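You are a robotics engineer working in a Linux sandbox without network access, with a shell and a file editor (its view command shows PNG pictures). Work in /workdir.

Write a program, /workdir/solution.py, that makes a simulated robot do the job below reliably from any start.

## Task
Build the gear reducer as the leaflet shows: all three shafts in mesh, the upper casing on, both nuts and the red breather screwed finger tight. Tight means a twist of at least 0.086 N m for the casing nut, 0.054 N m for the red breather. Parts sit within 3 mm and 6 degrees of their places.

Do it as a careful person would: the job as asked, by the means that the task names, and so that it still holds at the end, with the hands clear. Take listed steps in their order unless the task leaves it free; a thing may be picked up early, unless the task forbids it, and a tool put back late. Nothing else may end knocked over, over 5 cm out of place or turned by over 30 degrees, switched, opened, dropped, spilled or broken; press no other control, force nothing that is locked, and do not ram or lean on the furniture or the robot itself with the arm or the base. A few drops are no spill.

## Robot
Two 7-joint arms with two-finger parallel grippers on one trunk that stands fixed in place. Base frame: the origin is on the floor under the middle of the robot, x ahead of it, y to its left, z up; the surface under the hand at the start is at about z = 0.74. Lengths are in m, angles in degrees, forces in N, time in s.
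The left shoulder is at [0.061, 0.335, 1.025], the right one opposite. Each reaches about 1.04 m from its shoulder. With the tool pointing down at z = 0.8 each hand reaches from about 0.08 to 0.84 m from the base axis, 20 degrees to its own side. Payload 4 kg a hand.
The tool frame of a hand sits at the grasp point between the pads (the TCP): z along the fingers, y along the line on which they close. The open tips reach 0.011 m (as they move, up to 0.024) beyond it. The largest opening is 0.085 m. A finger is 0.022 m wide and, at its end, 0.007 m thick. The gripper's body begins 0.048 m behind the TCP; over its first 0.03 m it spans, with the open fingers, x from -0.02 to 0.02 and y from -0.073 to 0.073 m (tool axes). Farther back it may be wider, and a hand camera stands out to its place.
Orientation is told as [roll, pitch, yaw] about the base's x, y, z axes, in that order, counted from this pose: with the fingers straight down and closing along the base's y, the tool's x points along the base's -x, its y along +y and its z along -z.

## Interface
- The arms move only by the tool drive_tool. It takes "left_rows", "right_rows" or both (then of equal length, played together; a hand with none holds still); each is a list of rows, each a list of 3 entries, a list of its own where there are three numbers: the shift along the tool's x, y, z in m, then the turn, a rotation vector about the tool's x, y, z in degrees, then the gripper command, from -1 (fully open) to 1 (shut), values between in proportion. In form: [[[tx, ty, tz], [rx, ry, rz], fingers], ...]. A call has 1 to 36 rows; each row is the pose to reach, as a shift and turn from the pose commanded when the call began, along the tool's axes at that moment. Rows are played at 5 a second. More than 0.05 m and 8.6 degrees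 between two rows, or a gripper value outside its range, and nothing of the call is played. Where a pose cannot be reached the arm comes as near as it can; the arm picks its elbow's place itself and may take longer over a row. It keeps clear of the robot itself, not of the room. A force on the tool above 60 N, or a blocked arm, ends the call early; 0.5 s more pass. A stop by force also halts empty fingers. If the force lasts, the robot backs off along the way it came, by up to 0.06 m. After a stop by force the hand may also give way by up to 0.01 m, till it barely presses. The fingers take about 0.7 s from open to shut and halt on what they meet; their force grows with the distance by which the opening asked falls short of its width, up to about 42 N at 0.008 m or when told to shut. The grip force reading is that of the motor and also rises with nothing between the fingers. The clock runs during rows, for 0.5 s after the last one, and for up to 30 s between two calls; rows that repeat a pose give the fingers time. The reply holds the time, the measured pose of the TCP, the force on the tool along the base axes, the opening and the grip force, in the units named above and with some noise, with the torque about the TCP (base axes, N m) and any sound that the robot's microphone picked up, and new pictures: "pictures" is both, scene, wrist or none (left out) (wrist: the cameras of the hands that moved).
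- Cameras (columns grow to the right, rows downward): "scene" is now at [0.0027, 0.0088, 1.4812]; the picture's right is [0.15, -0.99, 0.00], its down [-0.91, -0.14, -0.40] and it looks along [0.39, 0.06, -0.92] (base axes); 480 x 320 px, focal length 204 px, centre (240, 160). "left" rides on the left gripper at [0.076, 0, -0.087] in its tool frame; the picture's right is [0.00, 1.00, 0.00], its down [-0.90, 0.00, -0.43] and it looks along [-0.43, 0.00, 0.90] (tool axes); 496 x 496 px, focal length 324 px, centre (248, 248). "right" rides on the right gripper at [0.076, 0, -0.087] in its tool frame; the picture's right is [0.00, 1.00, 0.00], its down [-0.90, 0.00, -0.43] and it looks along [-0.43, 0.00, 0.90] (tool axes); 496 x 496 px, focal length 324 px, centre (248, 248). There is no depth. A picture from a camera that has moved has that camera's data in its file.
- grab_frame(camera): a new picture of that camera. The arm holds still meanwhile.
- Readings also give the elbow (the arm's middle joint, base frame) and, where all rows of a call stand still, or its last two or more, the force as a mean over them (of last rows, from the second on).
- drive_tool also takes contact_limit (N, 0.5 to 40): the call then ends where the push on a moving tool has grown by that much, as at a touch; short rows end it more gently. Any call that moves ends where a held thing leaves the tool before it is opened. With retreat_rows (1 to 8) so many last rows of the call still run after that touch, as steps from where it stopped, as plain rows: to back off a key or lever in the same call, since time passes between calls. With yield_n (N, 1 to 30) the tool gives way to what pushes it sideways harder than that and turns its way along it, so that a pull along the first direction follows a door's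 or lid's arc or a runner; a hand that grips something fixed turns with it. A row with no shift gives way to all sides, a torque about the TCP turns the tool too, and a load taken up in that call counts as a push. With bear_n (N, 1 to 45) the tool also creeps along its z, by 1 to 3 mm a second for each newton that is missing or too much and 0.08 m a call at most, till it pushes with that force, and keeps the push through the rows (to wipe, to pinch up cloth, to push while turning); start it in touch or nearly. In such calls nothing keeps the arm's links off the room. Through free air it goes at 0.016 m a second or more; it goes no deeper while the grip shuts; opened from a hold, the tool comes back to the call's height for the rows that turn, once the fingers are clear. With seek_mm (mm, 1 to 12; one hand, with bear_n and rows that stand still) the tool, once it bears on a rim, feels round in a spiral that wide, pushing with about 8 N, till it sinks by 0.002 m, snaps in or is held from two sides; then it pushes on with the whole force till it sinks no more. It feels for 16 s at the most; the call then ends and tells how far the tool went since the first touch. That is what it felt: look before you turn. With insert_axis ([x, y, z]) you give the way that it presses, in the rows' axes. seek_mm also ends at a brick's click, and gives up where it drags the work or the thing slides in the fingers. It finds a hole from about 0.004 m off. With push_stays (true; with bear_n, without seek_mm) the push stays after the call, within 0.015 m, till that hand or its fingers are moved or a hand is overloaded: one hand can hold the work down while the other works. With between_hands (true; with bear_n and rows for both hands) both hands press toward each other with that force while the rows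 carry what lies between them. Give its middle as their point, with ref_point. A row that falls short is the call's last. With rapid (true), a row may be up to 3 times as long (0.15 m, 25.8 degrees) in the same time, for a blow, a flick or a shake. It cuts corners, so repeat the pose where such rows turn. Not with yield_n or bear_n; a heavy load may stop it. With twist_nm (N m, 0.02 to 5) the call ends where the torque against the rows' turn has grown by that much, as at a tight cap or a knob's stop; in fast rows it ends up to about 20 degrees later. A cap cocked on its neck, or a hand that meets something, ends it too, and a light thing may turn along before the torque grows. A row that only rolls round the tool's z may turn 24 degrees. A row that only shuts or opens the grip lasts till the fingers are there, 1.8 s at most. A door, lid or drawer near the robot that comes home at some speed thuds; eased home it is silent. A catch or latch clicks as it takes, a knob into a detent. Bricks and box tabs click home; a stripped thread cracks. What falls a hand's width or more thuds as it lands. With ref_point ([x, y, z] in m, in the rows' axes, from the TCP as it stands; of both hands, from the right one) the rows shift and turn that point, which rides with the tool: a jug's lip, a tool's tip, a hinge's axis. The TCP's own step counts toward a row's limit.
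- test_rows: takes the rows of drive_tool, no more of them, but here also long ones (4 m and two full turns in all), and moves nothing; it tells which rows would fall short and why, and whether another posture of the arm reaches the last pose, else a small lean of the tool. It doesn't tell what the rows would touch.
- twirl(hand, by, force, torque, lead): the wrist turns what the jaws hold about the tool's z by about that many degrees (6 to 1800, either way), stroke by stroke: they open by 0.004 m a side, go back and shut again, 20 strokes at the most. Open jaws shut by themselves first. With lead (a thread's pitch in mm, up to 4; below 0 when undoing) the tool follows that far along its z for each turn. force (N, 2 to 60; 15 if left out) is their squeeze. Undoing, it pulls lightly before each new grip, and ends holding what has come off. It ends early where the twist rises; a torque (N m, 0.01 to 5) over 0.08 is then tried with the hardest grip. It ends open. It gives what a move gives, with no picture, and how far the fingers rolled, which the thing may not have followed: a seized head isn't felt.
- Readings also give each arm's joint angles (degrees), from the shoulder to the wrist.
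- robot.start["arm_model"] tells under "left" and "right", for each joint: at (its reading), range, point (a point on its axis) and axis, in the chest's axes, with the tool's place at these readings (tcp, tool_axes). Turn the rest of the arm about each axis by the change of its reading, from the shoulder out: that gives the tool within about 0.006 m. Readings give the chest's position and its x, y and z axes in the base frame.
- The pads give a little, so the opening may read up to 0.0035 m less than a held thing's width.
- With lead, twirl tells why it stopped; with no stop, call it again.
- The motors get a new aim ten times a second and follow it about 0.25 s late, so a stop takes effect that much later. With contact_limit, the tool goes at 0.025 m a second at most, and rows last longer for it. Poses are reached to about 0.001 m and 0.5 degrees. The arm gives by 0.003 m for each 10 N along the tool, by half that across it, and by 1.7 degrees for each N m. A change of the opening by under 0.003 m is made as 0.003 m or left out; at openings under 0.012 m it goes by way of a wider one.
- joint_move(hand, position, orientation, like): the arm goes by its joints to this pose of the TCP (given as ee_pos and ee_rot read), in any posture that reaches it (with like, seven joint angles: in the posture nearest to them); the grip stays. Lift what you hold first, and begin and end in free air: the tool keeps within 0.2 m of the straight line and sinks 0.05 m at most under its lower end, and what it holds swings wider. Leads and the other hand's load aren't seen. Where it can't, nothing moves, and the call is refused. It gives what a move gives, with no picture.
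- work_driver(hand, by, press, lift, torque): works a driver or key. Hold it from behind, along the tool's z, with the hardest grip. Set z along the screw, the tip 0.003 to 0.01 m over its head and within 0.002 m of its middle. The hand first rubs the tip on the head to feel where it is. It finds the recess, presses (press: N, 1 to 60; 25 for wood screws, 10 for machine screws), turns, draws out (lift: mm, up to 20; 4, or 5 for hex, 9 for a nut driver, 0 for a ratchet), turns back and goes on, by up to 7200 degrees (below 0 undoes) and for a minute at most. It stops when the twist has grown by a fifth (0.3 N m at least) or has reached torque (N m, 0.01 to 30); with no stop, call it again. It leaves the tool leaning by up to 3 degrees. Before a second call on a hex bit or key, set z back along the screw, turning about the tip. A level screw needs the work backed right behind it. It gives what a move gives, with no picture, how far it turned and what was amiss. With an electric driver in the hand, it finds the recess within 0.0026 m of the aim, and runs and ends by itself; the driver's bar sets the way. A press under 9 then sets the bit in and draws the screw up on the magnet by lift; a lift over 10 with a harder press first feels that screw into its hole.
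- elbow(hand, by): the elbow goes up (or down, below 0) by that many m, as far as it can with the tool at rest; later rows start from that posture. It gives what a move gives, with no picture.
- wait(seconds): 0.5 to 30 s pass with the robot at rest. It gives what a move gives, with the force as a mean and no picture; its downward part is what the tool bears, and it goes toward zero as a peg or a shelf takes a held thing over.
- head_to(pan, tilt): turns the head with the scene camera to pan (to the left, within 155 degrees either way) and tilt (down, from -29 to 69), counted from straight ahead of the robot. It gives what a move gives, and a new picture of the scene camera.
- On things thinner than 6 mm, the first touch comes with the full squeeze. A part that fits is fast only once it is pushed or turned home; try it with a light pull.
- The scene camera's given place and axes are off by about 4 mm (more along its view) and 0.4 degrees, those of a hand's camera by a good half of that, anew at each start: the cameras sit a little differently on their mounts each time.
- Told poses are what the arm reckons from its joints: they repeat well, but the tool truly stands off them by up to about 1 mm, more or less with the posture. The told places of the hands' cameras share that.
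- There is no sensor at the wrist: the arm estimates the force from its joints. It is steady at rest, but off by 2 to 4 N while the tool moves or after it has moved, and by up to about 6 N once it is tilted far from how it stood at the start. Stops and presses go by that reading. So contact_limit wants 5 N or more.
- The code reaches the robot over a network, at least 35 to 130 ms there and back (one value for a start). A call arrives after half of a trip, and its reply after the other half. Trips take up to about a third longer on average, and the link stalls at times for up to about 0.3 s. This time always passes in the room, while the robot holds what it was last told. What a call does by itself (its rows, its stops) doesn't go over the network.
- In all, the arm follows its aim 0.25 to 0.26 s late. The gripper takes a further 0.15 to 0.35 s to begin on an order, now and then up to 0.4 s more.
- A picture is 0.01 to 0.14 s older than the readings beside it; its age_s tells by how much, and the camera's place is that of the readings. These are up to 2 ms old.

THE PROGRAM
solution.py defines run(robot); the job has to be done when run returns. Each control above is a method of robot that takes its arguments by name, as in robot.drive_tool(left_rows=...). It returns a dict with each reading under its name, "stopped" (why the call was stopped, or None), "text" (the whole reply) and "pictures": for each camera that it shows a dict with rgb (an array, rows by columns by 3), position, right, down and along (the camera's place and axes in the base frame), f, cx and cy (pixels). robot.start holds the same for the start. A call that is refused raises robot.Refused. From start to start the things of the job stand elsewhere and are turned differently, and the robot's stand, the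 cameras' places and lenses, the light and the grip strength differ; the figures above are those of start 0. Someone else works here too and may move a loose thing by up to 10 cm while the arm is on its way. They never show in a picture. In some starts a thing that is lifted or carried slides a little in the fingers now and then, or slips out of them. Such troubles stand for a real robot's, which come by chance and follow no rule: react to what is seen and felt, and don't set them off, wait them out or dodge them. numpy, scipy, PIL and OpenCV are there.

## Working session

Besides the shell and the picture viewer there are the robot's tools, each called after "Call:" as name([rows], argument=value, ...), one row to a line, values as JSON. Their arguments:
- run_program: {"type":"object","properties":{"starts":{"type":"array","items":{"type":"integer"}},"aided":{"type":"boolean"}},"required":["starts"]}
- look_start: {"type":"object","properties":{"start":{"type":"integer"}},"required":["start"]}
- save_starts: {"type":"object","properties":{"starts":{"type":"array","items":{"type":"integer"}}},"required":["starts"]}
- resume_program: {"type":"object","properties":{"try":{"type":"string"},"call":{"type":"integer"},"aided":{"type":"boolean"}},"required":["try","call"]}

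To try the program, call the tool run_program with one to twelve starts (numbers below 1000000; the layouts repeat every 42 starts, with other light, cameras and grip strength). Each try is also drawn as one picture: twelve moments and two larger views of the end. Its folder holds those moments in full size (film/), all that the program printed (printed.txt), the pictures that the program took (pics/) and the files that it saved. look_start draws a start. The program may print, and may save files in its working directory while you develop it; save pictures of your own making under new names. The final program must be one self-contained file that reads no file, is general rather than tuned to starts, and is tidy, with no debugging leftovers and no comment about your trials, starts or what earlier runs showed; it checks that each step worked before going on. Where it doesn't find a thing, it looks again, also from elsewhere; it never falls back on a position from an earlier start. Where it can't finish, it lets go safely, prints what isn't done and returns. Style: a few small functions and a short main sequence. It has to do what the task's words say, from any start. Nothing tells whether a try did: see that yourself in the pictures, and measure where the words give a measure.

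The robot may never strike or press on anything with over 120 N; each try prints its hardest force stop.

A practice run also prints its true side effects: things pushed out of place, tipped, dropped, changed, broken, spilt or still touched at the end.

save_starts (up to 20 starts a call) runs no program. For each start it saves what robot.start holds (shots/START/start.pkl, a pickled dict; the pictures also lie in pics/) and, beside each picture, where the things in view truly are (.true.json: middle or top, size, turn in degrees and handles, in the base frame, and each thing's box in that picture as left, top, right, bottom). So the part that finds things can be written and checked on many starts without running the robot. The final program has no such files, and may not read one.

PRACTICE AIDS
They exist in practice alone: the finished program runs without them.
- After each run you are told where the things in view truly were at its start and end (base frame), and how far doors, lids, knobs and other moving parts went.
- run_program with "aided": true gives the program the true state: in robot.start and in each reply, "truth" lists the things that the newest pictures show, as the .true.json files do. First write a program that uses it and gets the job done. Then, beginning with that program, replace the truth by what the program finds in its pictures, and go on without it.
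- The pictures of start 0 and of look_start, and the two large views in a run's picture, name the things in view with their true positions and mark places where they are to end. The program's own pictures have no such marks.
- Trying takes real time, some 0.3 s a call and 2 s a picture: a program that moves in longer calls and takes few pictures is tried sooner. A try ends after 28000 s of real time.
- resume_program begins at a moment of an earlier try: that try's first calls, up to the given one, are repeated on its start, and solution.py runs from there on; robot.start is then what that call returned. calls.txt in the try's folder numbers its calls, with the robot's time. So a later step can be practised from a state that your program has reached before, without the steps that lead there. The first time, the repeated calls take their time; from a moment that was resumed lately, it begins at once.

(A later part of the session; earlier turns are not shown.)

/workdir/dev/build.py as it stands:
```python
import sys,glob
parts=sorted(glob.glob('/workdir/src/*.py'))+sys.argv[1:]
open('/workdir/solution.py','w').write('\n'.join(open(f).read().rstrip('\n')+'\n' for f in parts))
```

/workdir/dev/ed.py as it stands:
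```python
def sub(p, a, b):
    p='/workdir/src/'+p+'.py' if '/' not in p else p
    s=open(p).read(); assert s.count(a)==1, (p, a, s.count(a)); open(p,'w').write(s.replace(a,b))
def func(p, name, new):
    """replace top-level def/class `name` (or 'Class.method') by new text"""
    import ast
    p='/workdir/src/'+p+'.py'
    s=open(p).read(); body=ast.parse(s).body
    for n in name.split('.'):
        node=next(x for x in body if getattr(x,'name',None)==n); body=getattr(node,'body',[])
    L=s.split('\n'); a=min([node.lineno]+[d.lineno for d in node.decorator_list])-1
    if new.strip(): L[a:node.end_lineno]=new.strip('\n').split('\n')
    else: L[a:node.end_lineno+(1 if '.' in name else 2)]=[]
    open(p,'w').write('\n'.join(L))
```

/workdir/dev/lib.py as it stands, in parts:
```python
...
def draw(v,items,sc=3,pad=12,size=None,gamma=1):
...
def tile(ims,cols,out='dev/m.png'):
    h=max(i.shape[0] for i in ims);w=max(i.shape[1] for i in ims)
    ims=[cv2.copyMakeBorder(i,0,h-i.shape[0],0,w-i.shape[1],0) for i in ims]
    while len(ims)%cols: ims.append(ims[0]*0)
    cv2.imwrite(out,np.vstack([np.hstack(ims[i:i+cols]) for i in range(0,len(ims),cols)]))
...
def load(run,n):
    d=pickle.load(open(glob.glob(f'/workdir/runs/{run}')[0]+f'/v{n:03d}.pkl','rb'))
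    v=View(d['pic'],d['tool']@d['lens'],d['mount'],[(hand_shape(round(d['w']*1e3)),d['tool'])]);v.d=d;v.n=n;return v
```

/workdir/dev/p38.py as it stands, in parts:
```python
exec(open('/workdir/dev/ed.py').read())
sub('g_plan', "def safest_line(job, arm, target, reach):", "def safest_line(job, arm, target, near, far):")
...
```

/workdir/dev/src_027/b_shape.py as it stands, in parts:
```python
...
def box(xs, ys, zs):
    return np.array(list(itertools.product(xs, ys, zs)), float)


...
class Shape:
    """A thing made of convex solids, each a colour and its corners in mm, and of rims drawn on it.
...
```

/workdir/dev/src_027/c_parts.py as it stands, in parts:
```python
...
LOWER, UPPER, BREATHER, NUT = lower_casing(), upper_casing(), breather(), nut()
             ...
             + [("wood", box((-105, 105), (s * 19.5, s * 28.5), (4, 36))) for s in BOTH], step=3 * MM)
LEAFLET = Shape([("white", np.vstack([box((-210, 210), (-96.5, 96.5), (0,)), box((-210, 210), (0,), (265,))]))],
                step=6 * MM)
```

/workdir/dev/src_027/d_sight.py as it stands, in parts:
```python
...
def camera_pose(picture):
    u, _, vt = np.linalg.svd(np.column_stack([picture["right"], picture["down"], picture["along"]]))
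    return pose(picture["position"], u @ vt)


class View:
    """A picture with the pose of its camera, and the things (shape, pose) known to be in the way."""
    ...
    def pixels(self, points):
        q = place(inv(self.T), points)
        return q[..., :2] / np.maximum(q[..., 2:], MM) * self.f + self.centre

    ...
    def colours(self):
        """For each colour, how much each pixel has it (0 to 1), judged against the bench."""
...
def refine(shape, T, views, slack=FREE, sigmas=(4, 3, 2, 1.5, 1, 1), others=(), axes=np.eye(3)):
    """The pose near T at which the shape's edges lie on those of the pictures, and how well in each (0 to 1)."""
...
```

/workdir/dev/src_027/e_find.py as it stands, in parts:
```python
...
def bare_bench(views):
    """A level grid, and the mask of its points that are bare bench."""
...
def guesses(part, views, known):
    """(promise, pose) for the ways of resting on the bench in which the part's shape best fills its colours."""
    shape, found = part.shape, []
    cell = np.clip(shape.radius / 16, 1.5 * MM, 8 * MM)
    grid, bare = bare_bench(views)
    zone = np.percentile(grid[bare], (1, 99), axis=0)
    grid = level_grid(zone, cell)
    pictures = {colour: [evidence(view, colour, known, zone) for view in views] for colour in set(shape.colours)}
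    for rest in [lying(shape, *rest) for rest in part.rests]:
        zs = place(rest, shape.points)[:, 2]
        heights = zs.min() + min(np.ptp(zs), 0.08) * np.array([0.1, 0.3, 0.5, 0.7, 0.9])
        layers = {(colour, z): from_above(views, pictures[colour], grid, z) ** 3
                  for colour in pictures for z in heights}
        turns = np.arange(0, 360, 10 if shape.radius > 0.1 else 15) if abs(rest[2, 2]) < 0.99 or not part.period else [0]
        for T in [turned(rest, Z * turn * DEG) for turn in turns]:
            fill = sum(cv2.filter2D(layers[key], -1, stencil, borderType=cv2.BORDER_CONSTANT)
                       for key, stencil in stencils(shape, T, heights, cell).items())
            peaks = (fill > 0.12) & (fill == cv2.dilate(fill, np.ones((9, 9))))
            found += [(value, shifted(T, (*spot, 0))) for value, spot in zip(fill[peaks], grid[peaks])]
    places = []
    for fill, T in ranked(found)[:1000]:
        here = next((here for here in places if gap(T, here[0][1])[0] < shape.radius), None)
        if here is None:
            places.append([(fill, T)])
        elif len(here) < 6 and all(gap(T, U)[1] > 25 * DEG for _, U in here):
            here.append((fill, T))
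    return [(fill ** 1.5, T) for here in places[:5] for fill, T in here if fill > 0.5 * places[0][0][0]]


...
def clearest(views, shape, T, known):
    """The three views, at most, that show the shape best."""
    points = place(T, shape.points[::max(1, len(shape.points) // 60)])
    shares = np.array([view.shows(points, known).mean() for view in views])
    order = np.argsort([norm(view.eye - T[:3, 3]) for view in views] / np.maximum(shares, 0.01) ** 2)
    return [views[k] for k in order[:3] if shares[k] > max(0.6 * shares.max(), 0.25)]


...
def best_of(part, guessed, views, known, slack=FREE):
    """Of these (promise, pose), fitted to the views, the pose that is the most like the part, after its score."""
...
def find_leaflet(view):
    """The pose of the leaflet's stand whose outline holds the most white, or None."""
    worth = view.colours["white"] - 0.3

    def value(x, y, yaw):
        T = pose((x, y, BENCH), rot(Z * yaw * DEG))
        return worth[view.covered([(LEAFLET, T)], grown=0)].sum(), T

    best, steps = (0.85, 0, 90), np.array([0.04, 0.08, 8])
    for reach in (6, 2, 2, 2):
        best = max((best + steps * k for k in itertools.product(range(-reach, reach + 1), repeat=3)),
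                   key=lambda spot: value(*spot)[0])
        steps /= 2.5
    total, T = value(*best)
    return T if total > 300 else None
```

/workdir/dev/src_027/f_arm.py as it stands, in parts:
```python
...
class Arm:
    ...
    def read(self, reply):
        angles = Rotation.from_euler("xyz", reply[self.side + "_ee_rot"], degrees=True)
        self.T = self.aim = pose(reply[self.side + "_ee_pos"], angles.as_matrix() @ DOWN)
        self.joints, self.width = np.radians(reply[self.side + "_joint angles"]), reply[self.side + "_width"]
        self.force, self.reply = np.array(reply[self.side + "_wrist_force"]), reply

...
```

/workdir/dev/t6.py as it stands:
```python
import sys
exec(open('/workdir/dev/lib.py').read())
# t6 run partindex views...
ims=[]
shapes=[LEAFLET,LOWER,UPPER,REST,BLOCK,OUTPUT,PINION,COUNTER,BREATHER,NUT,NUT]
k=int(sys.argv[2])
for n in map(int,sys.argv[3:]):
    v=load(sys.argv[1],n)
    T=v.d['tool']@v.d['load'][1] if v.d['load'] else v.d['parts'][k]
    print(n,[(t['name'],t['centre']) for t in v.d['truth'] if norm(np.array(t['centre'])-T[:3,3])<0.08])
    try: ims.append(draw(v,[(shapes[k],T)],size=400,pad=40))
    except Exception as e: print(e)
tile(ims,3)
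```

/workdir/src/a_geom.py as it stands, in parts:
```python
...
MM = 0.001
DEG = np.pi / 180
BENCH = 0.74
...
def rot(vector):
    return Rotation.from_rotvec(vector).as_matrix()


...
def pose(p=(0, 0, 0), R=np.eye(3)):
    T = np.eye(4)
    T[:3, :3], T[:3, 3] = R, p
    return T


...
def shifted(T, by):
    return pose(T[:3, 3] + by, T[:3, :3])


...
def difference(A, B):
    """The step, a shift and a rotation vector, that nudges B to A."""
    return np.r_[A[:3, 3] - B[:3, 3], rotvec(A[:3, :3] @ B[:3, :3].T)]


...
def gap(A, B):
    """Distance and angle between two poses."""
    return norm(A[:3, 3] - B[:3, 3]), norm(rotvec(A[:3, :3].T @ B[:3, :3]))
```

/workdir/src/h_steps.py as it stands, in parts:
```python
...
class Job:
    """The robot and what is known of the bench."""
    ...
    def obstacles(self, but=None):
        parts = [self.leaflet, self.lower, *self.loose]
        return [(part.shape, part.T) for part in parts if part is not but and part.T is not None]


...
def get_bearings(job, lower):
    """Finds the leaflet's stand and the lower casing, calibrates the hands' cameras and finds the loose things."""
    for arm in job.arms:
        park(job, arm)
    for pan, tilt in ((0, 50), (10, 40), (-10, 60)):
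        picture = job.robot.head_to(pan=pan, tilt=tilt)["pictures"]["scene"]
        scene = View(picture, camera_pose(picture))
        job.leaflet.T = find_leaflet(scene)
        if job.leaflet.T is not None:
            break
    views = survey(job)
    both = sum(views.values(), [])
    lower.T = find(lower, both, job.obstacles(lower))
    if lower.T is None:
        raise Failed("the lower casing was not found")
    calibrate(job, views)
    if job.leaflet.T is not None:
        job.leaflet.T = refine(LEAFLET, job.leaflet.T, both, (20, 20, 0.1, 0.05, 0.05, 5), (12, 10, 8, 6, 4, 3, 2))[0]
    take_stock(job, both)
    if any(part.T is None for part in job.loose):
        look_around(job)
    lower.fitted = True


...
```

```bash
cd /workdir && python3 - <<'EOF'
import glob,json
for f in sorted(glob.glob('shots/*/pics/*.true.json')+glob.glob('start0/pics/*.true.json')):
    d=json.load(open(f)); d=d if isinstance(d,list) else d.get('things',d)
    for t in d:
        if 'leaf' in t['name']: print(f,t)
EOF
python3 - <<'EOF'
import glob,pickle
for d in sorted(glob.glob('/workdir/runs/02[78]*')):
    for f in sorted(glob.glob(d+'/v0[0-3]*.pkl')):
        t=[t for t in pickle.load(open(f,'rb'))['truth'] or [] if 'leaf' in t['name']]
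        if t: print(f[14:],t[0]); break
EOF
grep "LEAFLET" runs/028_start64/log.txt runs/028_start48/log.txt | cut -c1-230; python3 dev/t6.py 028_start48 0 66 67 68
```

```text
shots/0/pics/000_left.true.json {'name': 'leaflet', 'centre': [0.796, 0.038, 0.873], 'size': [0.42, 0.193, 0.265], 'yaw': -101.0, 'tilt': 0, 'foot_top_z': [0.74, 1.005], 'box': [6, 317, 345, 496]}
shots/0/pics/000_right.true.json {'name': 'leaflet', 'centre': [0.796, 0.038, 0.873], 'size': [0.42, 0.193, 0.265], 'yaw': -101.0, 'tilt': 0, 'foot_top_z': [0.74, 1.005], 'box': [311, 300, 496, 496]}
shots/0/pics/000_scene.true.json {'name': 'leaflet', 'centre': [0.796, 0.038, 0.873], 'size': [0.42, 0.193, 0.265], 'yaw': -101.0, 'tilt': 0, 'foot_top_z': [0.74, 1.005], 'box': [214, 0, 326, 97]}
shots/10/pics/000_left.true.json {'name': 'leaflet', 'centre': [0.761, 0.048, 0.873], 'size': [0.42, 0.193, 0.265], 'yaw': -91.0, 'tilt': 0, 'foot_top_z': [0.74, 1.005], 'box': [0, 314, 239, 496]}
shots/10/pics/000_right.true.json {'name': 'leaflet', 'centre': [0.761, 0.048, 0.873], 'size': [0.42, 0.193, 0.265], 'yaw': -91.0, 'tilt': 0, 'foot_top_z': [0.74, 1.005], 'box': [196, 304, 496, 496]}
shots/10/pics/000_scene.true.json {'name': 'leaflet', 'centre': [0.761, 0.048, 0.873], 'size': [0.42, 0.193, 0.265], 'yaw': -91.0, 'tilt': 0, 'foot_top_z': [0.74, 1.005], 'box': [179, 58, 277, 131]}
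shots/13/pics/000_left.true.json {'name': 'leaflet', 'centre': [0.833, 0.139, 0.873], 'size': [0.42, 0.193, 0.265], 'yaw': -88.0, 'tilt': 0, 'foot_top_z': [0.74, 1.005], 'box': [0, 314, 241, 496]}
shots/13/pics/000_right.true.json {'name': 'leaflet', 'centre': [0.833, 0.139, 0.873], 'size': [0.42, 0.193, 0.265], 'yaw': -88.0, 'tilt': 0, 'foot_top_z': [0.74, 1.005], 'box': [276, 323, 496, 496]}
shots/13/pics/000_scene.true.json {'name': 'leaflet', 'centre': [0.833, 0.139, 0.873], 'size': [0.42, 0.193, 0.265], 'yaw': -88.0, 'tilt': 0, 'foot_top_z': [0.74, 1.005], 'box': [172, 41, 280, 121]}
shots/15/pics/000_left.true.json {'name': 'leaflet', 'centre': [0.892, -0.033, 0.873], 'size': [0.42, 0.193, 0.265], 'yaw': -84.0, 'tilt': 0, 'foot_top_z': [0.74, 1.005], 'box': [0, 469, 26, 496]}
shots/15/pics/000_right.true.json {'name': 'leaflet', 'centre': [0.892, -0.033, 0.873], 'size': [0.42, 0.193, 0.265], 'yaw': -84.0, 'tilt': 0, 'foot_top_z': [0.74, 1.005], 'box': [190, 349, 496, 496]}
shots/15/pics/000_scene.true.json {'name': 'leaflet', 'centre': [0.892, -0.033, 0.873], 'size': [0.42, 0.193, 0.265], 'yaw': -84.0, 'tilt': 0, 'foot_top_z': [0.74, 1.005], 'box': [232, 34, 332, 108]}
shots/2/pics/000_left.true.json {'name': 'leaflet', 'centre': [0.748, -0.165, 0.873], 'size': [0.42, 0.193, 0.265], 'yaw': -78.0, 'tilt': 0, 'foot_top_z': [0.74, 1.005], 'box': [0, 277, 174, 496]}
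shots/2/pics/000_right.true.json {'name': 'leaflet', 'centre': [0.748, -0.165, 0.873], 'size': [0.42, 0.193, 0.265], 'yaw': -78.0, 'tilt': 0, 'foot_top_z': [0.74, 1.005], 'box': [96, 244, 496, 496]}
shots/2/pics/000_scene.true.json {'name': 'leaflet', 'centre': [0.748, -0.165, 0.873], 'size': [0.42, 0.193, 0.265], 'yaw': -78.0, 'tilt': 0, 'foot_top_z': [0.74, 1.005], 'box': [238, 29, 345, 120]}
shots/20/pics/000_left.true.json {'name': 'leaflet', 'centre': [0.762, -0.022, 0.873], 'size': [0.42, 0.193, 0.265], 'yaw': -93.0, 'tilt': 0, 'foot_top_z': [0.74, 1.005], 'box': [0, 284, 244, 496]}
shots/20/pics/000_right.true.json {'name': 'leaflet', 'centre': [0.762, -0.022, 0.873], 'size': [0.42, 0.193, 0.265], 'yaw': -93.0, 'tilt': 0, 'foot_top_z': [0.74, 1.005], 'box': [245, 282, 496, 496]}
shots/20/pics/000_scene.true.json {'name': 'leaflet', 'centre': [0.762, -0.022, 0.873], 'size': [0.42, 0.193, 0.265], 'yaw': -93.0, 'tilt': 0, 'foot_top_z': [0.74, 1.005], 'box': [173, 59, 269, 130]}
shots/22/pics/000_left.true.json {'name': 'leaflet', 'centre': [0.782, 0.172, 0.873], 'size': [0.42, 0.193, 0.265], 'yaw': -95.0, 'tilt': 0, 'foot_top_z': [0.74, 1.005], 'box': [0, 321, 323, 496]}
shots/22/pics/000_right.true.json {'name': 'leaflet', 'centre': [0.782, 0.172, 0.873], 'size': [0.42, 0.193, 0.265], 'yaw': -95.0, 'tilt': 0, 'foot_top_z': [0.74, 1.005], 'box': [276, 294, 496, 496]}
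shots/22/pics/000_scene.true.json {'name': 'leaflet', 'centre': [0.782, 0.172, 0.873], 'size': [0.42, 0.193, 0.265], 'yaw': -95.0, 'tilt': 0, 'foot_top_z': [0.74, 1.005], 'box': [168, 27, 278, 120]}
shots/28/pics/000_left.true.json {'name': 'leaflet', 'centre': [0.775, 0.038, 0.873], 'size': [0.42, 0.193, 0.265], 'yaw': -91.0, 'tilt': 0, 'foot_top_z': [0.74, 1.005], 'box': [0, 309, 227, 496]}
shots/28/pics/000_right.true.json {'name': 'leaflet', 'centre': [0.775, 0.038, 0.873], 'size': [0.42, 0.193, 0.265], 'yaw': -91.0, 'tilt': 0, 'foot_top_z': [0.74, 1.005], 'box': [237, 301, 496, 496]}
shots/28/pics/000_scene.true.json {'name': 'leaflet', 'centre': [0.775, 0.038, 0.873], 'size': [0.42, 0.193, 0.265], 'yaw': -91.0, 'tilt': 0, 'foot_top_z': [0.74, 1.005], 'box': [189, 61, 288, 133]}
shots/4/pics/000_left.true.json {'name': 'leaflet', 'centre': [0.802, -0.168, 0.873], 'size': [0.42, 0.193, 0.265], 'yaw': -82.0, 'tilt': 0, 'foot_top_z': [0.74, 1.005], 'box': [0, 284, 186, 496]}
shots/4/pics/000_right.true.json {'name': 'leaflet', 'centre': [0.802, -0.168, 0.873], 'size': [0.42, 0.193, 0.265], 'yaw': -82.0, 'tilt': 0, 'foot_top_z': [0.74, 1.005], 'box': [252, 276, 496, 496]}
shots/4/pics/000_scene.true.json {'name': 'leaflet', 'centre': [0.802, -0.168, 0.873], 'size': [0.42, 0.193, 0.265], 'yaw': -82.0, 'tilt': 0, 'foot_top_z': [0.74, 1.005], 'box': [192, 14, 304, 115]}
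shots/5/pics/000_left.true.json {'name': 'leaflet', 'centre': [0.882, -0.059, 0.873], 'size': [0.42, 0.193, 0.265], 'yaw': -84.0, 'tilt': 0, 'foot_top_z': [0.74, 1.005], 'box': [0, 334, 304, 496]}
shots/5/pics/000_right.true.json {'name': 'leaflet', 'centre': [0.882, -0.059, 0.873], 'size': [0.42, 0.193, 0.265], 'yaw': -84.0, 'tilt': 0, 'foot_top_z': [0.74, 1.005], 'box': [283, 349, 496, 496]}
shots/5/pics/000_scene.true.json {'name': 'leaflet', 'centre': [0.882, -0.059, 0.873], 'size': [0.42, 0.193, 0.265], 'yaw': -84.0, 'tilt': 0, 'foot_top_z': [0.74, 1.005], 'box': [148, 49, 235, 131]}
shots/7/pics/000_left.true.json {'name': 'leaflet', 'centre': [0.834, 0.171, 0.873], 'size': [0.42, 0.193, 0.265], 'yaw': -84.0, 'tilt': 0, 'foot_top_z': [0.74, 1.005], 'box': [0, 306, 256, 496]}
shots/7/pics/000_right.true.json {'name': 'leaflet', 'centre': [0.834, 0.171, 0.873], 'size': [0.42, 0.193, 0.265], 'yaw': -84.0, 'tilt': 0, 'foot_top_z': [0.74, 1.005], 'box': [264, 337, 496, 496]}
shots/7/pics/000_scene.true.json {'name': 'leaflet', 'centre': [0.834, 0.171, 0.873], 'size': [0.42, 0.193, 0.265], 'yaw': -84.0, 'tilt': 0, 'foot_top_z': [0.74, 1.005], 'box': [178, 49, 278, 120]}
027_start57/v002.pkl {'name': 'leaflet', 'centre': [0.892, -0.033, 0.873], 'size': [0.42, 0.193, 0.265], 'yaw': -84.0, 'tilt': 0, 'foot_top_z': [0.74, 1.005]}
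027_start58/v002.pkl {'name': 'leaflet', 'centre': [0.859, -0.1, 0.873], 'size': [0.42, 0.193, 0.265], 'yaw': -84.0, 'tilt': 0, 'foot_top_z': [0.74, 1.005]}
027_start59/v003.pkl {'name': 'leaflet', 'centre': [0.954, -0.029, 0.873], 'size': [0.42, 0.193, 0.265], 'yaw': -99.0, 'tilt': 0, 'foot_top_z': [0.74, 1.005]}
027_start60/v002.pkl {'name': 'leaflet', 'centre': [0.759, 0.18, 0.873], 'size': [0.42, 0.193, 0.265], 'yaw': -85.0, 'tilt': 0, 'foot_top_z': [0.74, 1.005]}
027_start61/v003.pkl {'name': 'leaflet', 'centre': [0.929, 0.011, 0.873], 'size': [0.42, 0.193, 0.265], 'yaw': -99.0, 'tilt': 0, 'foot_top_z': [0.74, 1.005]}
027_start62/v002.pkl {'name': 'leaflet', 'centre': [0.762, -0.022, 0.873], 'size': [0.42, 0.193, 0.265], 'yaw': -93.0, 'tilt': 0, 'foot_top_z': [0.74, 1.005]}
028_start48/v003.pkl {'name': 'leaflet', 'centre': [0.952, 0.179, 0.873], 'size': [0.42, 0.193, 0.265], 'yaw': -95.0, 'tilt': 0, 'foot_top_z': [0.74, 1.005]}
028_start57/v002.pkl {'name': 'leaflet', 'centre': [0.892, -0.033, 0.873], 'size': [0.42, 0.193, 0.265], 'yaw': -84.0, 'tilt': 0, 'foot_top_z': [0.74, 1.005]}
028_start63/v003.pkl {'name': 'leaflet', 'centre': [0.914, -0.147, 0.873], 'size': [0.42, 0.193, 0.265], 'yaw': -87.0, 'tilt': 0, 'foot_top_z': [0.74, 1.005]}
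028_start64/v002.pkl {'name': 'leaflet', 'centre': [0.782, 0.172, 0.873], 'size': [0.42, 0.193, 0.265], 'yaw': -95.0, 'tilt': 0, 'foot_top_z': [0.74, 1.005]}
028_start65/v002.pkl {'name': 'leaflet', 'centre': [0.862, -0.004, 0.873], 'size': [0.42, 0.193, 0.265], 'yaw': -93.0, 'tilt': 0, 'foot_top_z': [0.74, 1.005]}
028_start66/v002.pkl {'name': 'leaflet', 'centre': [0.838, 0.174, 0.873], 'size': [0.42, 0.193, 0.265], 'yaw': -102.0, 'tilt': 0, 'foot_top_z': [0.74, 1.005]}
runs/028_start64/log.txt:# get_bearings LEAFLET v[1, 2, 3, 4, 5, 6] [847.8, 165.3, 740.0] z[-0.0, 0.0, 1.0] x[0.1, 0.995, -0.0] moved [0.3, -2.4, 0.0] [-0.0, -0.0, -2.3] s[0.0, 0.43, 0.36, 0.45, 0.3, 0.0]
runs/028_start48/log.txt:# get_bearings LEAFLET v[1, 2, 3, 4, 5, 6] [1017.2, 180.6, 740.0] z[0.0, -0.0, 1.0] x[-0.021, 1.0, 0.0] moved [-6.2, 1.4, 0.0] [0.0, 0.0, 5.0] s[0.0, 0.0, 0.3, 0.21, 0.0, 0.0]
66 []
67 []
68 []
```

View /workdir/dev/m.png

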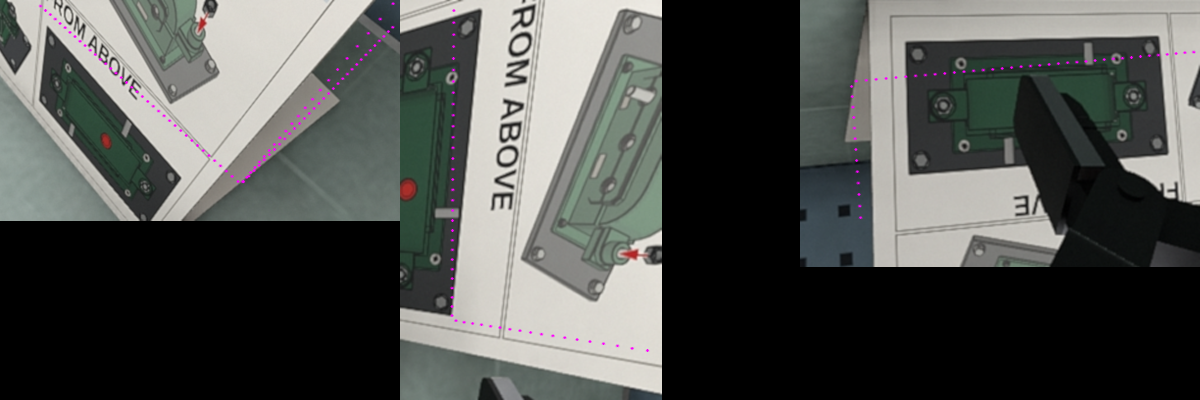

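```bash
cd /workdir && cat > dev/t32.py <<'EOF'
exec(open('/workdir/dev/lib.py').read())
ims=[]
for run,ns in (('028_start48',(66,)),('028_start64',(3,12)),('028_start66',(4,))):
    t=[t for n in (2,3) for t in load(run,n).d['truth'] if t['name']=='leaflet'][0]
    T=pose((*t['centre'][:2],BENCH),rot(Z*t['yaw']*DEG))
    for n in ns: ims.append(draw(load(run,n),[(LEAFLET,T)],pad=None,size=480))
    p=pickle.load(open(sorted(glob.glob(f'runs/{run}/s[0-9]*.pkl'))[-1],'rb'))['pic']
    v=View(p,camera_pose(p))
    if run!='028_start66': ims.append(draw(v,[(LEAFLET,T)],pad=25,size=480))
tile(ims,3)
EOF
python3 dev/t32.py
```

```text
(no output)
```

View /workdir/dev/m.png

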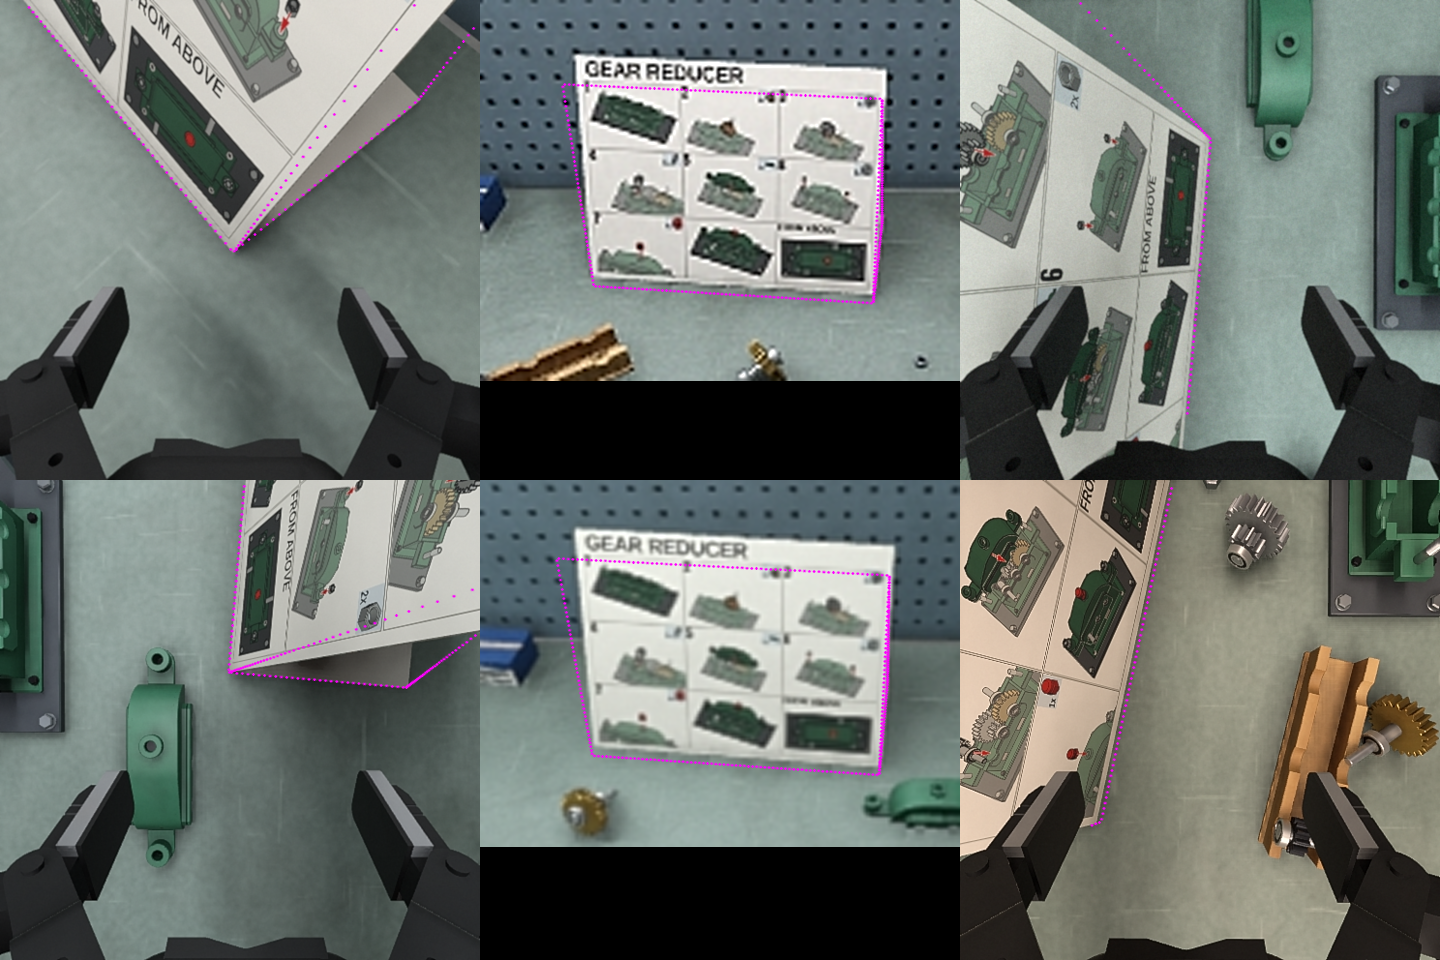

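```bash
cd /workdir && cat > dev/t33.py <<'EOF'
exec(open('/workdir/dev/lib.py').read())
D=[]
for d in sorted(glob.glob('runs/02[678]*')):
    run=d[5:]
    V=[load(run,n) for n in range(1,19)]
    t=[t for v in V for t in v.d['truth'] or [] if t['name']=='leaflet']
    if not t: continue
    t=t[0];T=pose((*t['centre'][:2],BENCH),rot(Z*t['yaw']*DEG))
    m={s:load(run,33).d['mount'] if load(run,33).d['side']==s else None for s in ('left','right')}
    st=pickle.load(open(d+'/state1.pkl','rb'))
    for v in V: v.mount=st['arms'][v.d['side']=='right'][0]
    p=pickle.load(open(sorted(glob.glob(f'runs/{run}/s[0-9]*.pkl'))[-1],'rb'))['pic']
    D.append((run,T,View(p,camera_pose(p)),V))
if __name__=='__main__':
  for r in range(20,100,8):
    S=Shape([("white", np.vstack([box((-210, 210), (-96.5, 96.5), (0,)), box((-210, 210), (r,), (265,))]))],step=6*MM)
    print(r,np.mean([refine(S,T,[v],(.1,.1,.1,.01,.01,.01),(1.5,))[1][0] for _,T,v,V in D]).round(3),np.mean([refine(S,T,V,(.1,.1,.1,.01,.01,.01),(4,))[1].max() for _,T,v,V in D[:5]]).round(3))
EOF
python3 dev/t33.py
```

```text
20 0.578 0.876
28 0.597 0.879
36 0.635 0.88
44 0.679 0.881
52 0.703 0.882
60 0.689 0.881
68 0.653 0.879
76 0.609 0.876
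84 0.565 0.873
92 0.531 0.869
```

```bash
cd /workdir && cat > dev/p39.py <<'EOF'
exec(open('/workdir/dev/ed.py').read())
sub('c_parts', "box((-210, 210), (0,), (265,))", "box((-210, 210), (53,), (265,))")
sub('e_find', '''    worth = view.colours["white"] - 0.3
''', '''    worth = binary_fill_holes(view.colours["white"] > 0.4) - 0.4
''')
sub('e_find', "best, steps = (0.85, 0, 90)", "best, steps = (0.85, 0, -90)")
EOF
python3 dev/p39.py; cat > dev/t34.py <<'EOF'
import sys
__name__='x'
exec(open('/workdir/dev/t33.py').read())
def e(U,T): return np.round(difference(U,T)[[0,1,5]]/(MM,MM,DEG)).tolist()
for run,T,v,V in D:
    U=find_leaflet(v)
    W,s=refine(LEAFLET,U,V,(20,20,0.1,0.05,0.05,5),(12,10,8,6,4,3,2))
    print(run,e(U,T),e(W,T),s.max().round(2),int(binary_fill_holes(v.colours['white']>0.4).sum()))
EOF
python3 dev/t34.py
```

```text
026_start43 [1.0, -12.0, -2.0] [3.0, 1.0, 0.0] 0.94 15546
026_start48 [21.0, 5.0, -0.0] [16.0, 2.0, 2.0] 0.7 12765
026_start53 [14.0, -2.0, 2.0] [2.0, 0.0, 1.0] 0.91 24283
026_start54 [0.0, -6.0, 3.0] [3.0, 0.0, -0.0] 0.96 25327
026_start55 [4.0, 8.0, -1.0] [1.0, -1.0, -0.0] 0.92 22315
026_start56 [12.0, -2.0, -1.0] [2.0, -1.0, -0.0] 0.87 13363
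027_start57 [-5.0, 14.0, 1.0] [1.0, 0.0, -0.0] 0.96 17550
027_start58 [3.0, 1.0, 2.0] [1.0, -0.0, 0.0] 0.96 17537
027_start59 [3.0, -3.0, -6.0] [4.0, -2.0, -1.0] 0.79 21391
027_start60 [4.0, -2.0, 1.0] [-0.0, -0.0, -0.0] 0.77 15596
027_start61 [-0.0, 2.0, -1.0] [3.0, -1.0, -1.0] 0.96 14874
027_start62 [-1.0, -2.0, 1.0] [1.0, -1.0, 0.0] 0.8 12133
028_start48 [21.0, 0.0, 1.0] [16.0, 0.0, 2.0] 0.77 12659
028_start57 [-6.0, 14.0, 0.0] [2.0, -0.0, -0.0] 0.95 17576
028_start63 [-3.0, -0.0, 5.0] [2.0, 0.0, -0.0] 0.92 18143
028_start64 [18.0, 1.0, 0.0] [7.0, 0.0, 1.0] 0.79 15275
028_start65 [4.0, -1.0, -3.0] [1.0, 1.0, 0.0] 0.9 18612
028_start66 [16.0, 13.0, -0.0] [10.0, 1.0, 1.0] 0.66 23639
```

```bash
cd /workdir && cat > dev/t34.py <<'EOF'
import sys
__name__='x'
exec(open('/workdir/dev/t33.py').read())
def e(U,T): return np.round(difference(U,T)[[0,1,5]]/(MM,MM,DEG)).astype(int).tolist()
for run,T,v,V in D:
    U=find_leaflet(v); out=[]
    for d in (0,0.012,0.024):
        W,s=refine(LEAFLET,shifted(U,-X*d),V,(20,20,0.1,0.05,0.05,5),(12,10,8,6,4,3,2))
        out.append((e(W,T),float(s.mean().round(2))))
    print(run,e(U,T),out)
EOF
python3 dev/t34.py
```

```text
026_start43 [1, -12, -2] [([3, 1, 0], 0.2), ([3, 1, 0], 0.21), ([3, 1, 0], 0.21)]
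026_start48 [21, 5, 0] [([16, 2, 2], 0.12), ([3, 0, 0], 0.2), ([3, 0, 0], 0.2)]
026_start53 [14, -2, 2] [([2, 0, 1], 0.23), ([2, 0, 1], 0.24), ([2, 0, 1], 0.24)]
026_start54 [0, -6, 3] [([3, 0, 0], 0.23), ([3, 0, 0], 0.23), ([1, 1, 0], 0.19)]
026_start55 [4, 8, -1] [([1, -1, 0], 0.38), ([1, -1, 0], 0.38), ([0, -1, -1], 0.39)]
026_start56 [12, -2, -1] [([2, -1, 0], 0.38), ([2, -1, 0], 0.38), ([2, -1, 0], 0.38)]
027_start57 [-5, 14, 1] [([1, 0, 0], 0.23), ([1, 0, 0], 0.23), ([0, 2, 1], 0.18)]
027_start58 [3, 1, 2] [([1, 0, 0], 0.32), ([1, 0, 0], 0.32), ([1, 0, 0], 0.31)]
027_start59 [3, -3, -6] [([4, -2, -1], 0.14), ([3, 0, 0], 0.2), ([0, 0, -3], 0.1)]
027_start60 [4, -2, 1] [([0, 0, 0], 0.32), ([0, 0, 0], 0.32), ([0, 0, 0], 0.32)]
027_start61 [0, 2, -1] [([3, -1, -1], 0.2), ([3, -1, -1], 0.2), ([-4, -1, -4], 0.08)]
027_start62 [-1, -2, 1] [([1, -1, 0], 0.32), ([1, -1, 0], 0.32), ([0, -1, 0], 0.34)]
028_start48 [21, 0, 1] [([16, 0, 2], 0.12), ([3, 0, 0], 0.21), ([3, 0, 0], 0.21)]
028_start57 [-6, 14, 0] [([2, 0, 0], 0.23), ([2, 0, 0], 0.23), ([-19, 0, -3], 0.08)]
028_start63 [-3, 0, 5] [([2, 0, 0], 0.23), ([2, 0, 0], 0.23), ([2, 0, 0], 0.23)]
028_start64 [18, 1, 0] [([7, 0, 1], 0.29), ([0, -1, 0], 0.34), ([0, -1, 0], 0.34)]
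028_start65 [4, -1, -3] [([1, 1, 0], 0.27), ([1, 1, 0], 0.26), ([1, 1, 0], 0.27)]
028_start66 [16, 13, 0] [([10, 1, 1], 0.24), ([4, 7, 0], 0.26), ([3, 4, 0], 0.26)]
```

```bash
cd /workdir && cat > dev/p40.py <<'EOF'
exec(open('/workdir/dev/ed.py').read())
sub('h_steps', "        job.leaflet.T = refine(LEAFLET, job.leaflet.T, both, (20, 20, 0.1, 0.05, 0.05, 5), (12, 10, 8, 6, 4, 3, 2))[0]",
"""        in_front = shifted(job.leaflet.T, -X * 0.012)
        job.leaflet.T = refine(LEAFLET, in_front, both, (20, 20, 0.1, 0.05, 0.05, 5), (12, 10, 8, 6, 4, 3, 2))[0]""")
EOF
python3 dev/p40.py; cat dev/reg.py
```

```text
import sys
exec(open('/workdir/dev/lib.py').read())
L=[]
def note(*a): L.append(a)
for run in sys.argv[1:]:
    d=f'/workdir/runs/{run}'
    st=pickle.load(open(d+'/state1.pkl','rb'))
    V=[load(run,n) for n in range(1,19)]
    for v in V: v.mount=st['arms'][v.d['side']=='right'][0]
    class R: start=st['start']
    job=Job(R); job.leaflet.T,job.lower.T=st['parts'][0][0],st['parts'][1][0]
    t=time.time(); L.clear(); take_stock(job,V); out=[]
    for p,(T,f),l in zip(job.loose,st['parts'][2:],L):
        if p.T is None: out.append(p.name+f' NONE {l[2]}'); continue
        ref=[U for q,(U,_) in zip(job.loose,st['parts'][2:]) if q.shape is p.shape and U is not None]
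        if p.shape is NUT: ref=[pose(t['centre']) for v in V for t in v.d['truth'] or [] if 'nut' in t['name']]
        U=min(ref,key=lambda U:gap(U,p.T)[0])
        a=norm(swing(U[:3,2],p.T[:3,2]))/DEG
        out.append(f"{p.name.split()[0]} {gap(U,p.T)[0]*1e3:.0f}mm {min(a,180-a) if p.shape is NUT else a:.0f}d {l[2][0]}")
    print(run,f'{time.time()-t:.0f}s',' | '.join(out),flush=True)
```

```bash
cd /workdir && sed -i "s|    t=time.time(); L.clear(); take_stock|    p=pickle.load(open(sorted(glob.glob(d+'/s[0-9]*.pkl'))[-1],'rb'))['pic']; job.leaflet.T=refine(LEAFLET,shifted(find_leaflet(View(p,camera_pose(p))),-X*0.012),V,(20,20,0.1,0.05,0.05,5),(12,10,8,6,4,3,2))[0]\n    t=time.time(); L.clear(); take_stock|" dev/reg.py; (python3 dev/reg.py 028_start48 028_start66 027_start60 > /tmp/r1 &  python3 dev/reg.py 028_start64 027_start62 028_start63 > /tmp/r2; wait); cat /tmp/r1 /tmp/r2
```

```text
028_start48 54s upper 0mm 0d 0.41 | shaft 0mm 0d 0.57 | plug 0mm 0d 0.57 | output 0mm 0d 0.37 | pinion 0mm 0d 0.42 | countershaft 0mm 0d 0.36 | red 0mm 0d 0.45 | casing 1mm 1d 0.6 | casing nut NONE [0.0]
028_start66 59s upper 0mm 0d 0.63 | shaft 0mm 0d 0.5 | plug 0mm 0d 0.75 | output 0mm 0d 0.43 | pinion 0mm 0d 0.47 | countershaft 0mm 0d 0.46 | red 0mm 0d 0.49 | casing 1mm 5d 0.61 | casing 1mm 2d 0.57
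027_start60 56s upper 0mm 0d 0.61 | shaft 0mm 0d 0.54 | plug 0mm 0d 0.66 | output 0mm 0d 0.4 | pinion 0mm 0d 0.43 | countershaft 0mm 0d 0.41 | red 0mm 0d 0.47 | casing 1mm 1d 0.6 | casing 1mm 1d 0.61
028_start64 56s upper 0mm 0d 0.67 | shaft 0mm 0d 0.52 | plug 0mm 0d 0.7 | output 0mm 0d 0.28 | pinion 0mm 0d 0.41 | countershaft 0mm 0d 0.36 | red 0mm 0d 0.48 | casing 1mm 4d 0.56 | casing 1mm 1d 0.51
027_start62 59s upper 0mm 0d 0.63 | shaft 0mm 0d 0.54 | plug 0mm 0d 0.58 | output 0mm 0d 0.38 | pinion 0mm 0d 0.51 | countershaft 0mm 0d 0.4 | red 0mm 0d 0.41 | casing 1mm 5d 0.58 | casing 1mm 3d 0.61
028_start63 58s upper 0mm 0d 0.71 | shaft 0mm 0d 0.52 | plug 0mm 0d 0.71 | output 0mm 0d 0.42 | pinion 0mm 0d 0.42 | countershaft 0mm 0d 0.4 | red 0mm 0d 0.5 | casing 1mm 3d 0.57 | casing 1mm 3d 0.6
```

```bash
cd /workdir && cat > dev/t35.py <<'EOF'
exec(open('/workdir/dev/lib.py').read())
def note(*a): pass
run='028_start48';d=f'/workdir/runs/{run}'
st=pickle.load(open(d+'/state1.pkl','rb'))
V=[load(run,n) for n in range(1,19)]
for v in V: v.mount=st['arms'][v.d['side']=='right'][0]
class R: start=st['start']
job=Job(R)
for p,(T,f) in zip([job.leaflet,job.lower,*job.loose],st['parts']): p.T=T
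job.leaflet.T=pose((0.952,0.179,BENCH),rot(Z*-95*DEG)); job.nuts[1].T=None
for pr,T in guesses(job.nuts[1],V,job.obstacles()): print(round(pr**(1/1.5),2),np.round(T[:3,3]*1e3),np.round(T[2,2],1))
T=pose((0.431,-0.248,0.745))
ims=[]
for v in clearest(V,NUT,T,job.obstacles()):
    u=v.pixels(T[:3,3]).astype(int); s=np.s_[max(u[1]-25,0):u[1]+25,max(u[0]-25,0):u[0]+25]
    ims+= [cv2.resize(v.rgb[s][...,::-1],(300,300)),cv2.resize(np.repeat((v.colours['steel'][s].astype(float)*255).astype(np.uint8)[...,None],3,2),(300,300))]
    print(v.n,u)
print(best_of(job.nuts[1],[(1,T)],V,job.obstacles())[0])
grid,bare=bare_bench(V); print(np.percentile(grid[bare],(1,99),axis=0))
tile(ims,6)
EOF
python3 dev/t35.py
```

```text
0.67 [ 431. -248.  748.] 0.0
0.67 [ 431. -248.  748.] 0.0
0.63 [ 431. -248.  748.] 0.0
0.63 [ 431. -248.  748.] 0.0
0.63 [ 431. -248.  748.] 0.0
0.63 [ 431. -248.  748.] 0.0
0.36 [641. -92. 748.] 0.0
0.36 [641. -92. 748.] 0.0
0.36 [644. -92. 748.] 0.0
0.36 [644. -92. 748.] 0.0
14 [179 207]
15 [351 208]
10 [350 406]
0.4470044129490847
[[ 0.35 -0.59]
 [ 0.86  0.67]]
```

View /workdir/dev/m.png

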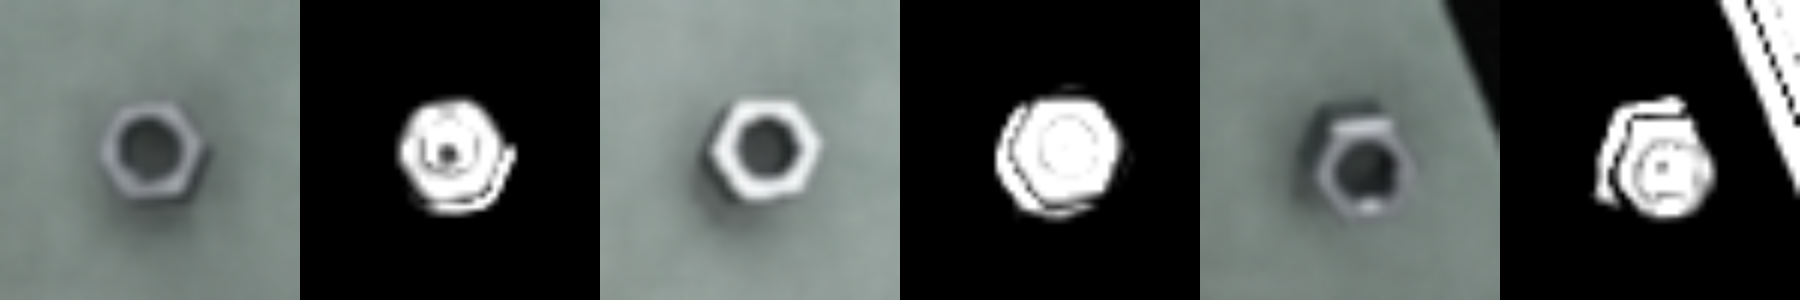

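```bash
cd /workdir && cat > dev/p41.py <<'EOF'
exec(open('/workdir/dev/ed.py').read())
sub('e_find', """        elif len(here) < 6 and all(gap(T, U)[1] > 25 * DEG for _, U in here):
""", """        elif all(gap(T, U)[1] > 25 * DEG if len(here) < 6 else abs(T - U)[2, 2] > 0.1 for _, U in here):
""")
EOF
python3 dev/p41.py; (python3 dev/reg.py 028_start48 028_start65 027_start58 > /tmp/r1 &  python3 dev/reg.py 028_start57 027_start61 026_start54 > /tmp/r2; wait); cat /tmp/r1 /tmp/r2; python3 dev/build.py dev/hooks.py
```

```text
028_start48 57s upper 0mm 0d 0.41 | shaft 0mm 0d 0.57 | plug 0mm 0d 0.57 | output 0mm 0d 0.37 | pinion 0mm 0d 0.42 | countershaft 0mm 0d 0.36 | red 0mm 0d 0.45 | casing 1mm 1d 0.6 | casing 1mm 2d 0.46
028_start65 60s upper 0mm 0d 0.63 | shaft 0mm 0d 0.53 | plug 0mm 0d 0.64 | output 0mm 0d 0.38 | pinion 0mm 0d 0.41 | countershaft 0mm 0d 0.42 | red 0mm 0d 0.47 | casing 2mm 5d 0.51 | casing 1mm 4d 0.52
027_start58 60s upper 0mm 0d 0.68 | shaft 0mm 0d 0.53 | plug 0mm 0d 0.66 | output 0mm 0d 0.39 | pinion 0mm 0d 0.43 | countershaft 0mm 0d 0.42 | red 0mm 0d 0.49 | casing 2mm 5d 0.55 | casing 2mm 5d 0.51
028_start57 56s upper 0mm 0d 0.66 | shaft 0mm 0d 0.55 | plug 0mm 0d 0.75 | output 0mm 0d 0.44 | pinion 0mm 0d 0.5 | countershaft 0mm 0d 0.5 | red 0mm 0d 0.45 | casing 0mm 1d 0.66 | casing 1mm 2d 0.52
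027_start61 60s upper 0mm 0d 0.64 | shaft 0mm 0d 0.51 | plug 0mm 0d 0.76 | output 0mm 0d 0.39 | pinion 0mm 0d 0.42 | countershaft 0mm 0d 0.43 | red 0mm 0d 0.45 | casing 1mm 6d 0.55 | casing 1mm 1d 0.61
026_start54 69s upper 0mm 0d 0.66 | shaft 0mm 0d 0.54 | plug 0mm 0d 0.65 | output 0mm 0d 0.43 | pinion 0mm 0d 0.45 | countershaft 0mm 0d 0.51 | red 0mm 0d 0.47 | casing 1mm 2d 0.57 | casing 1mm 4d 0.53
```

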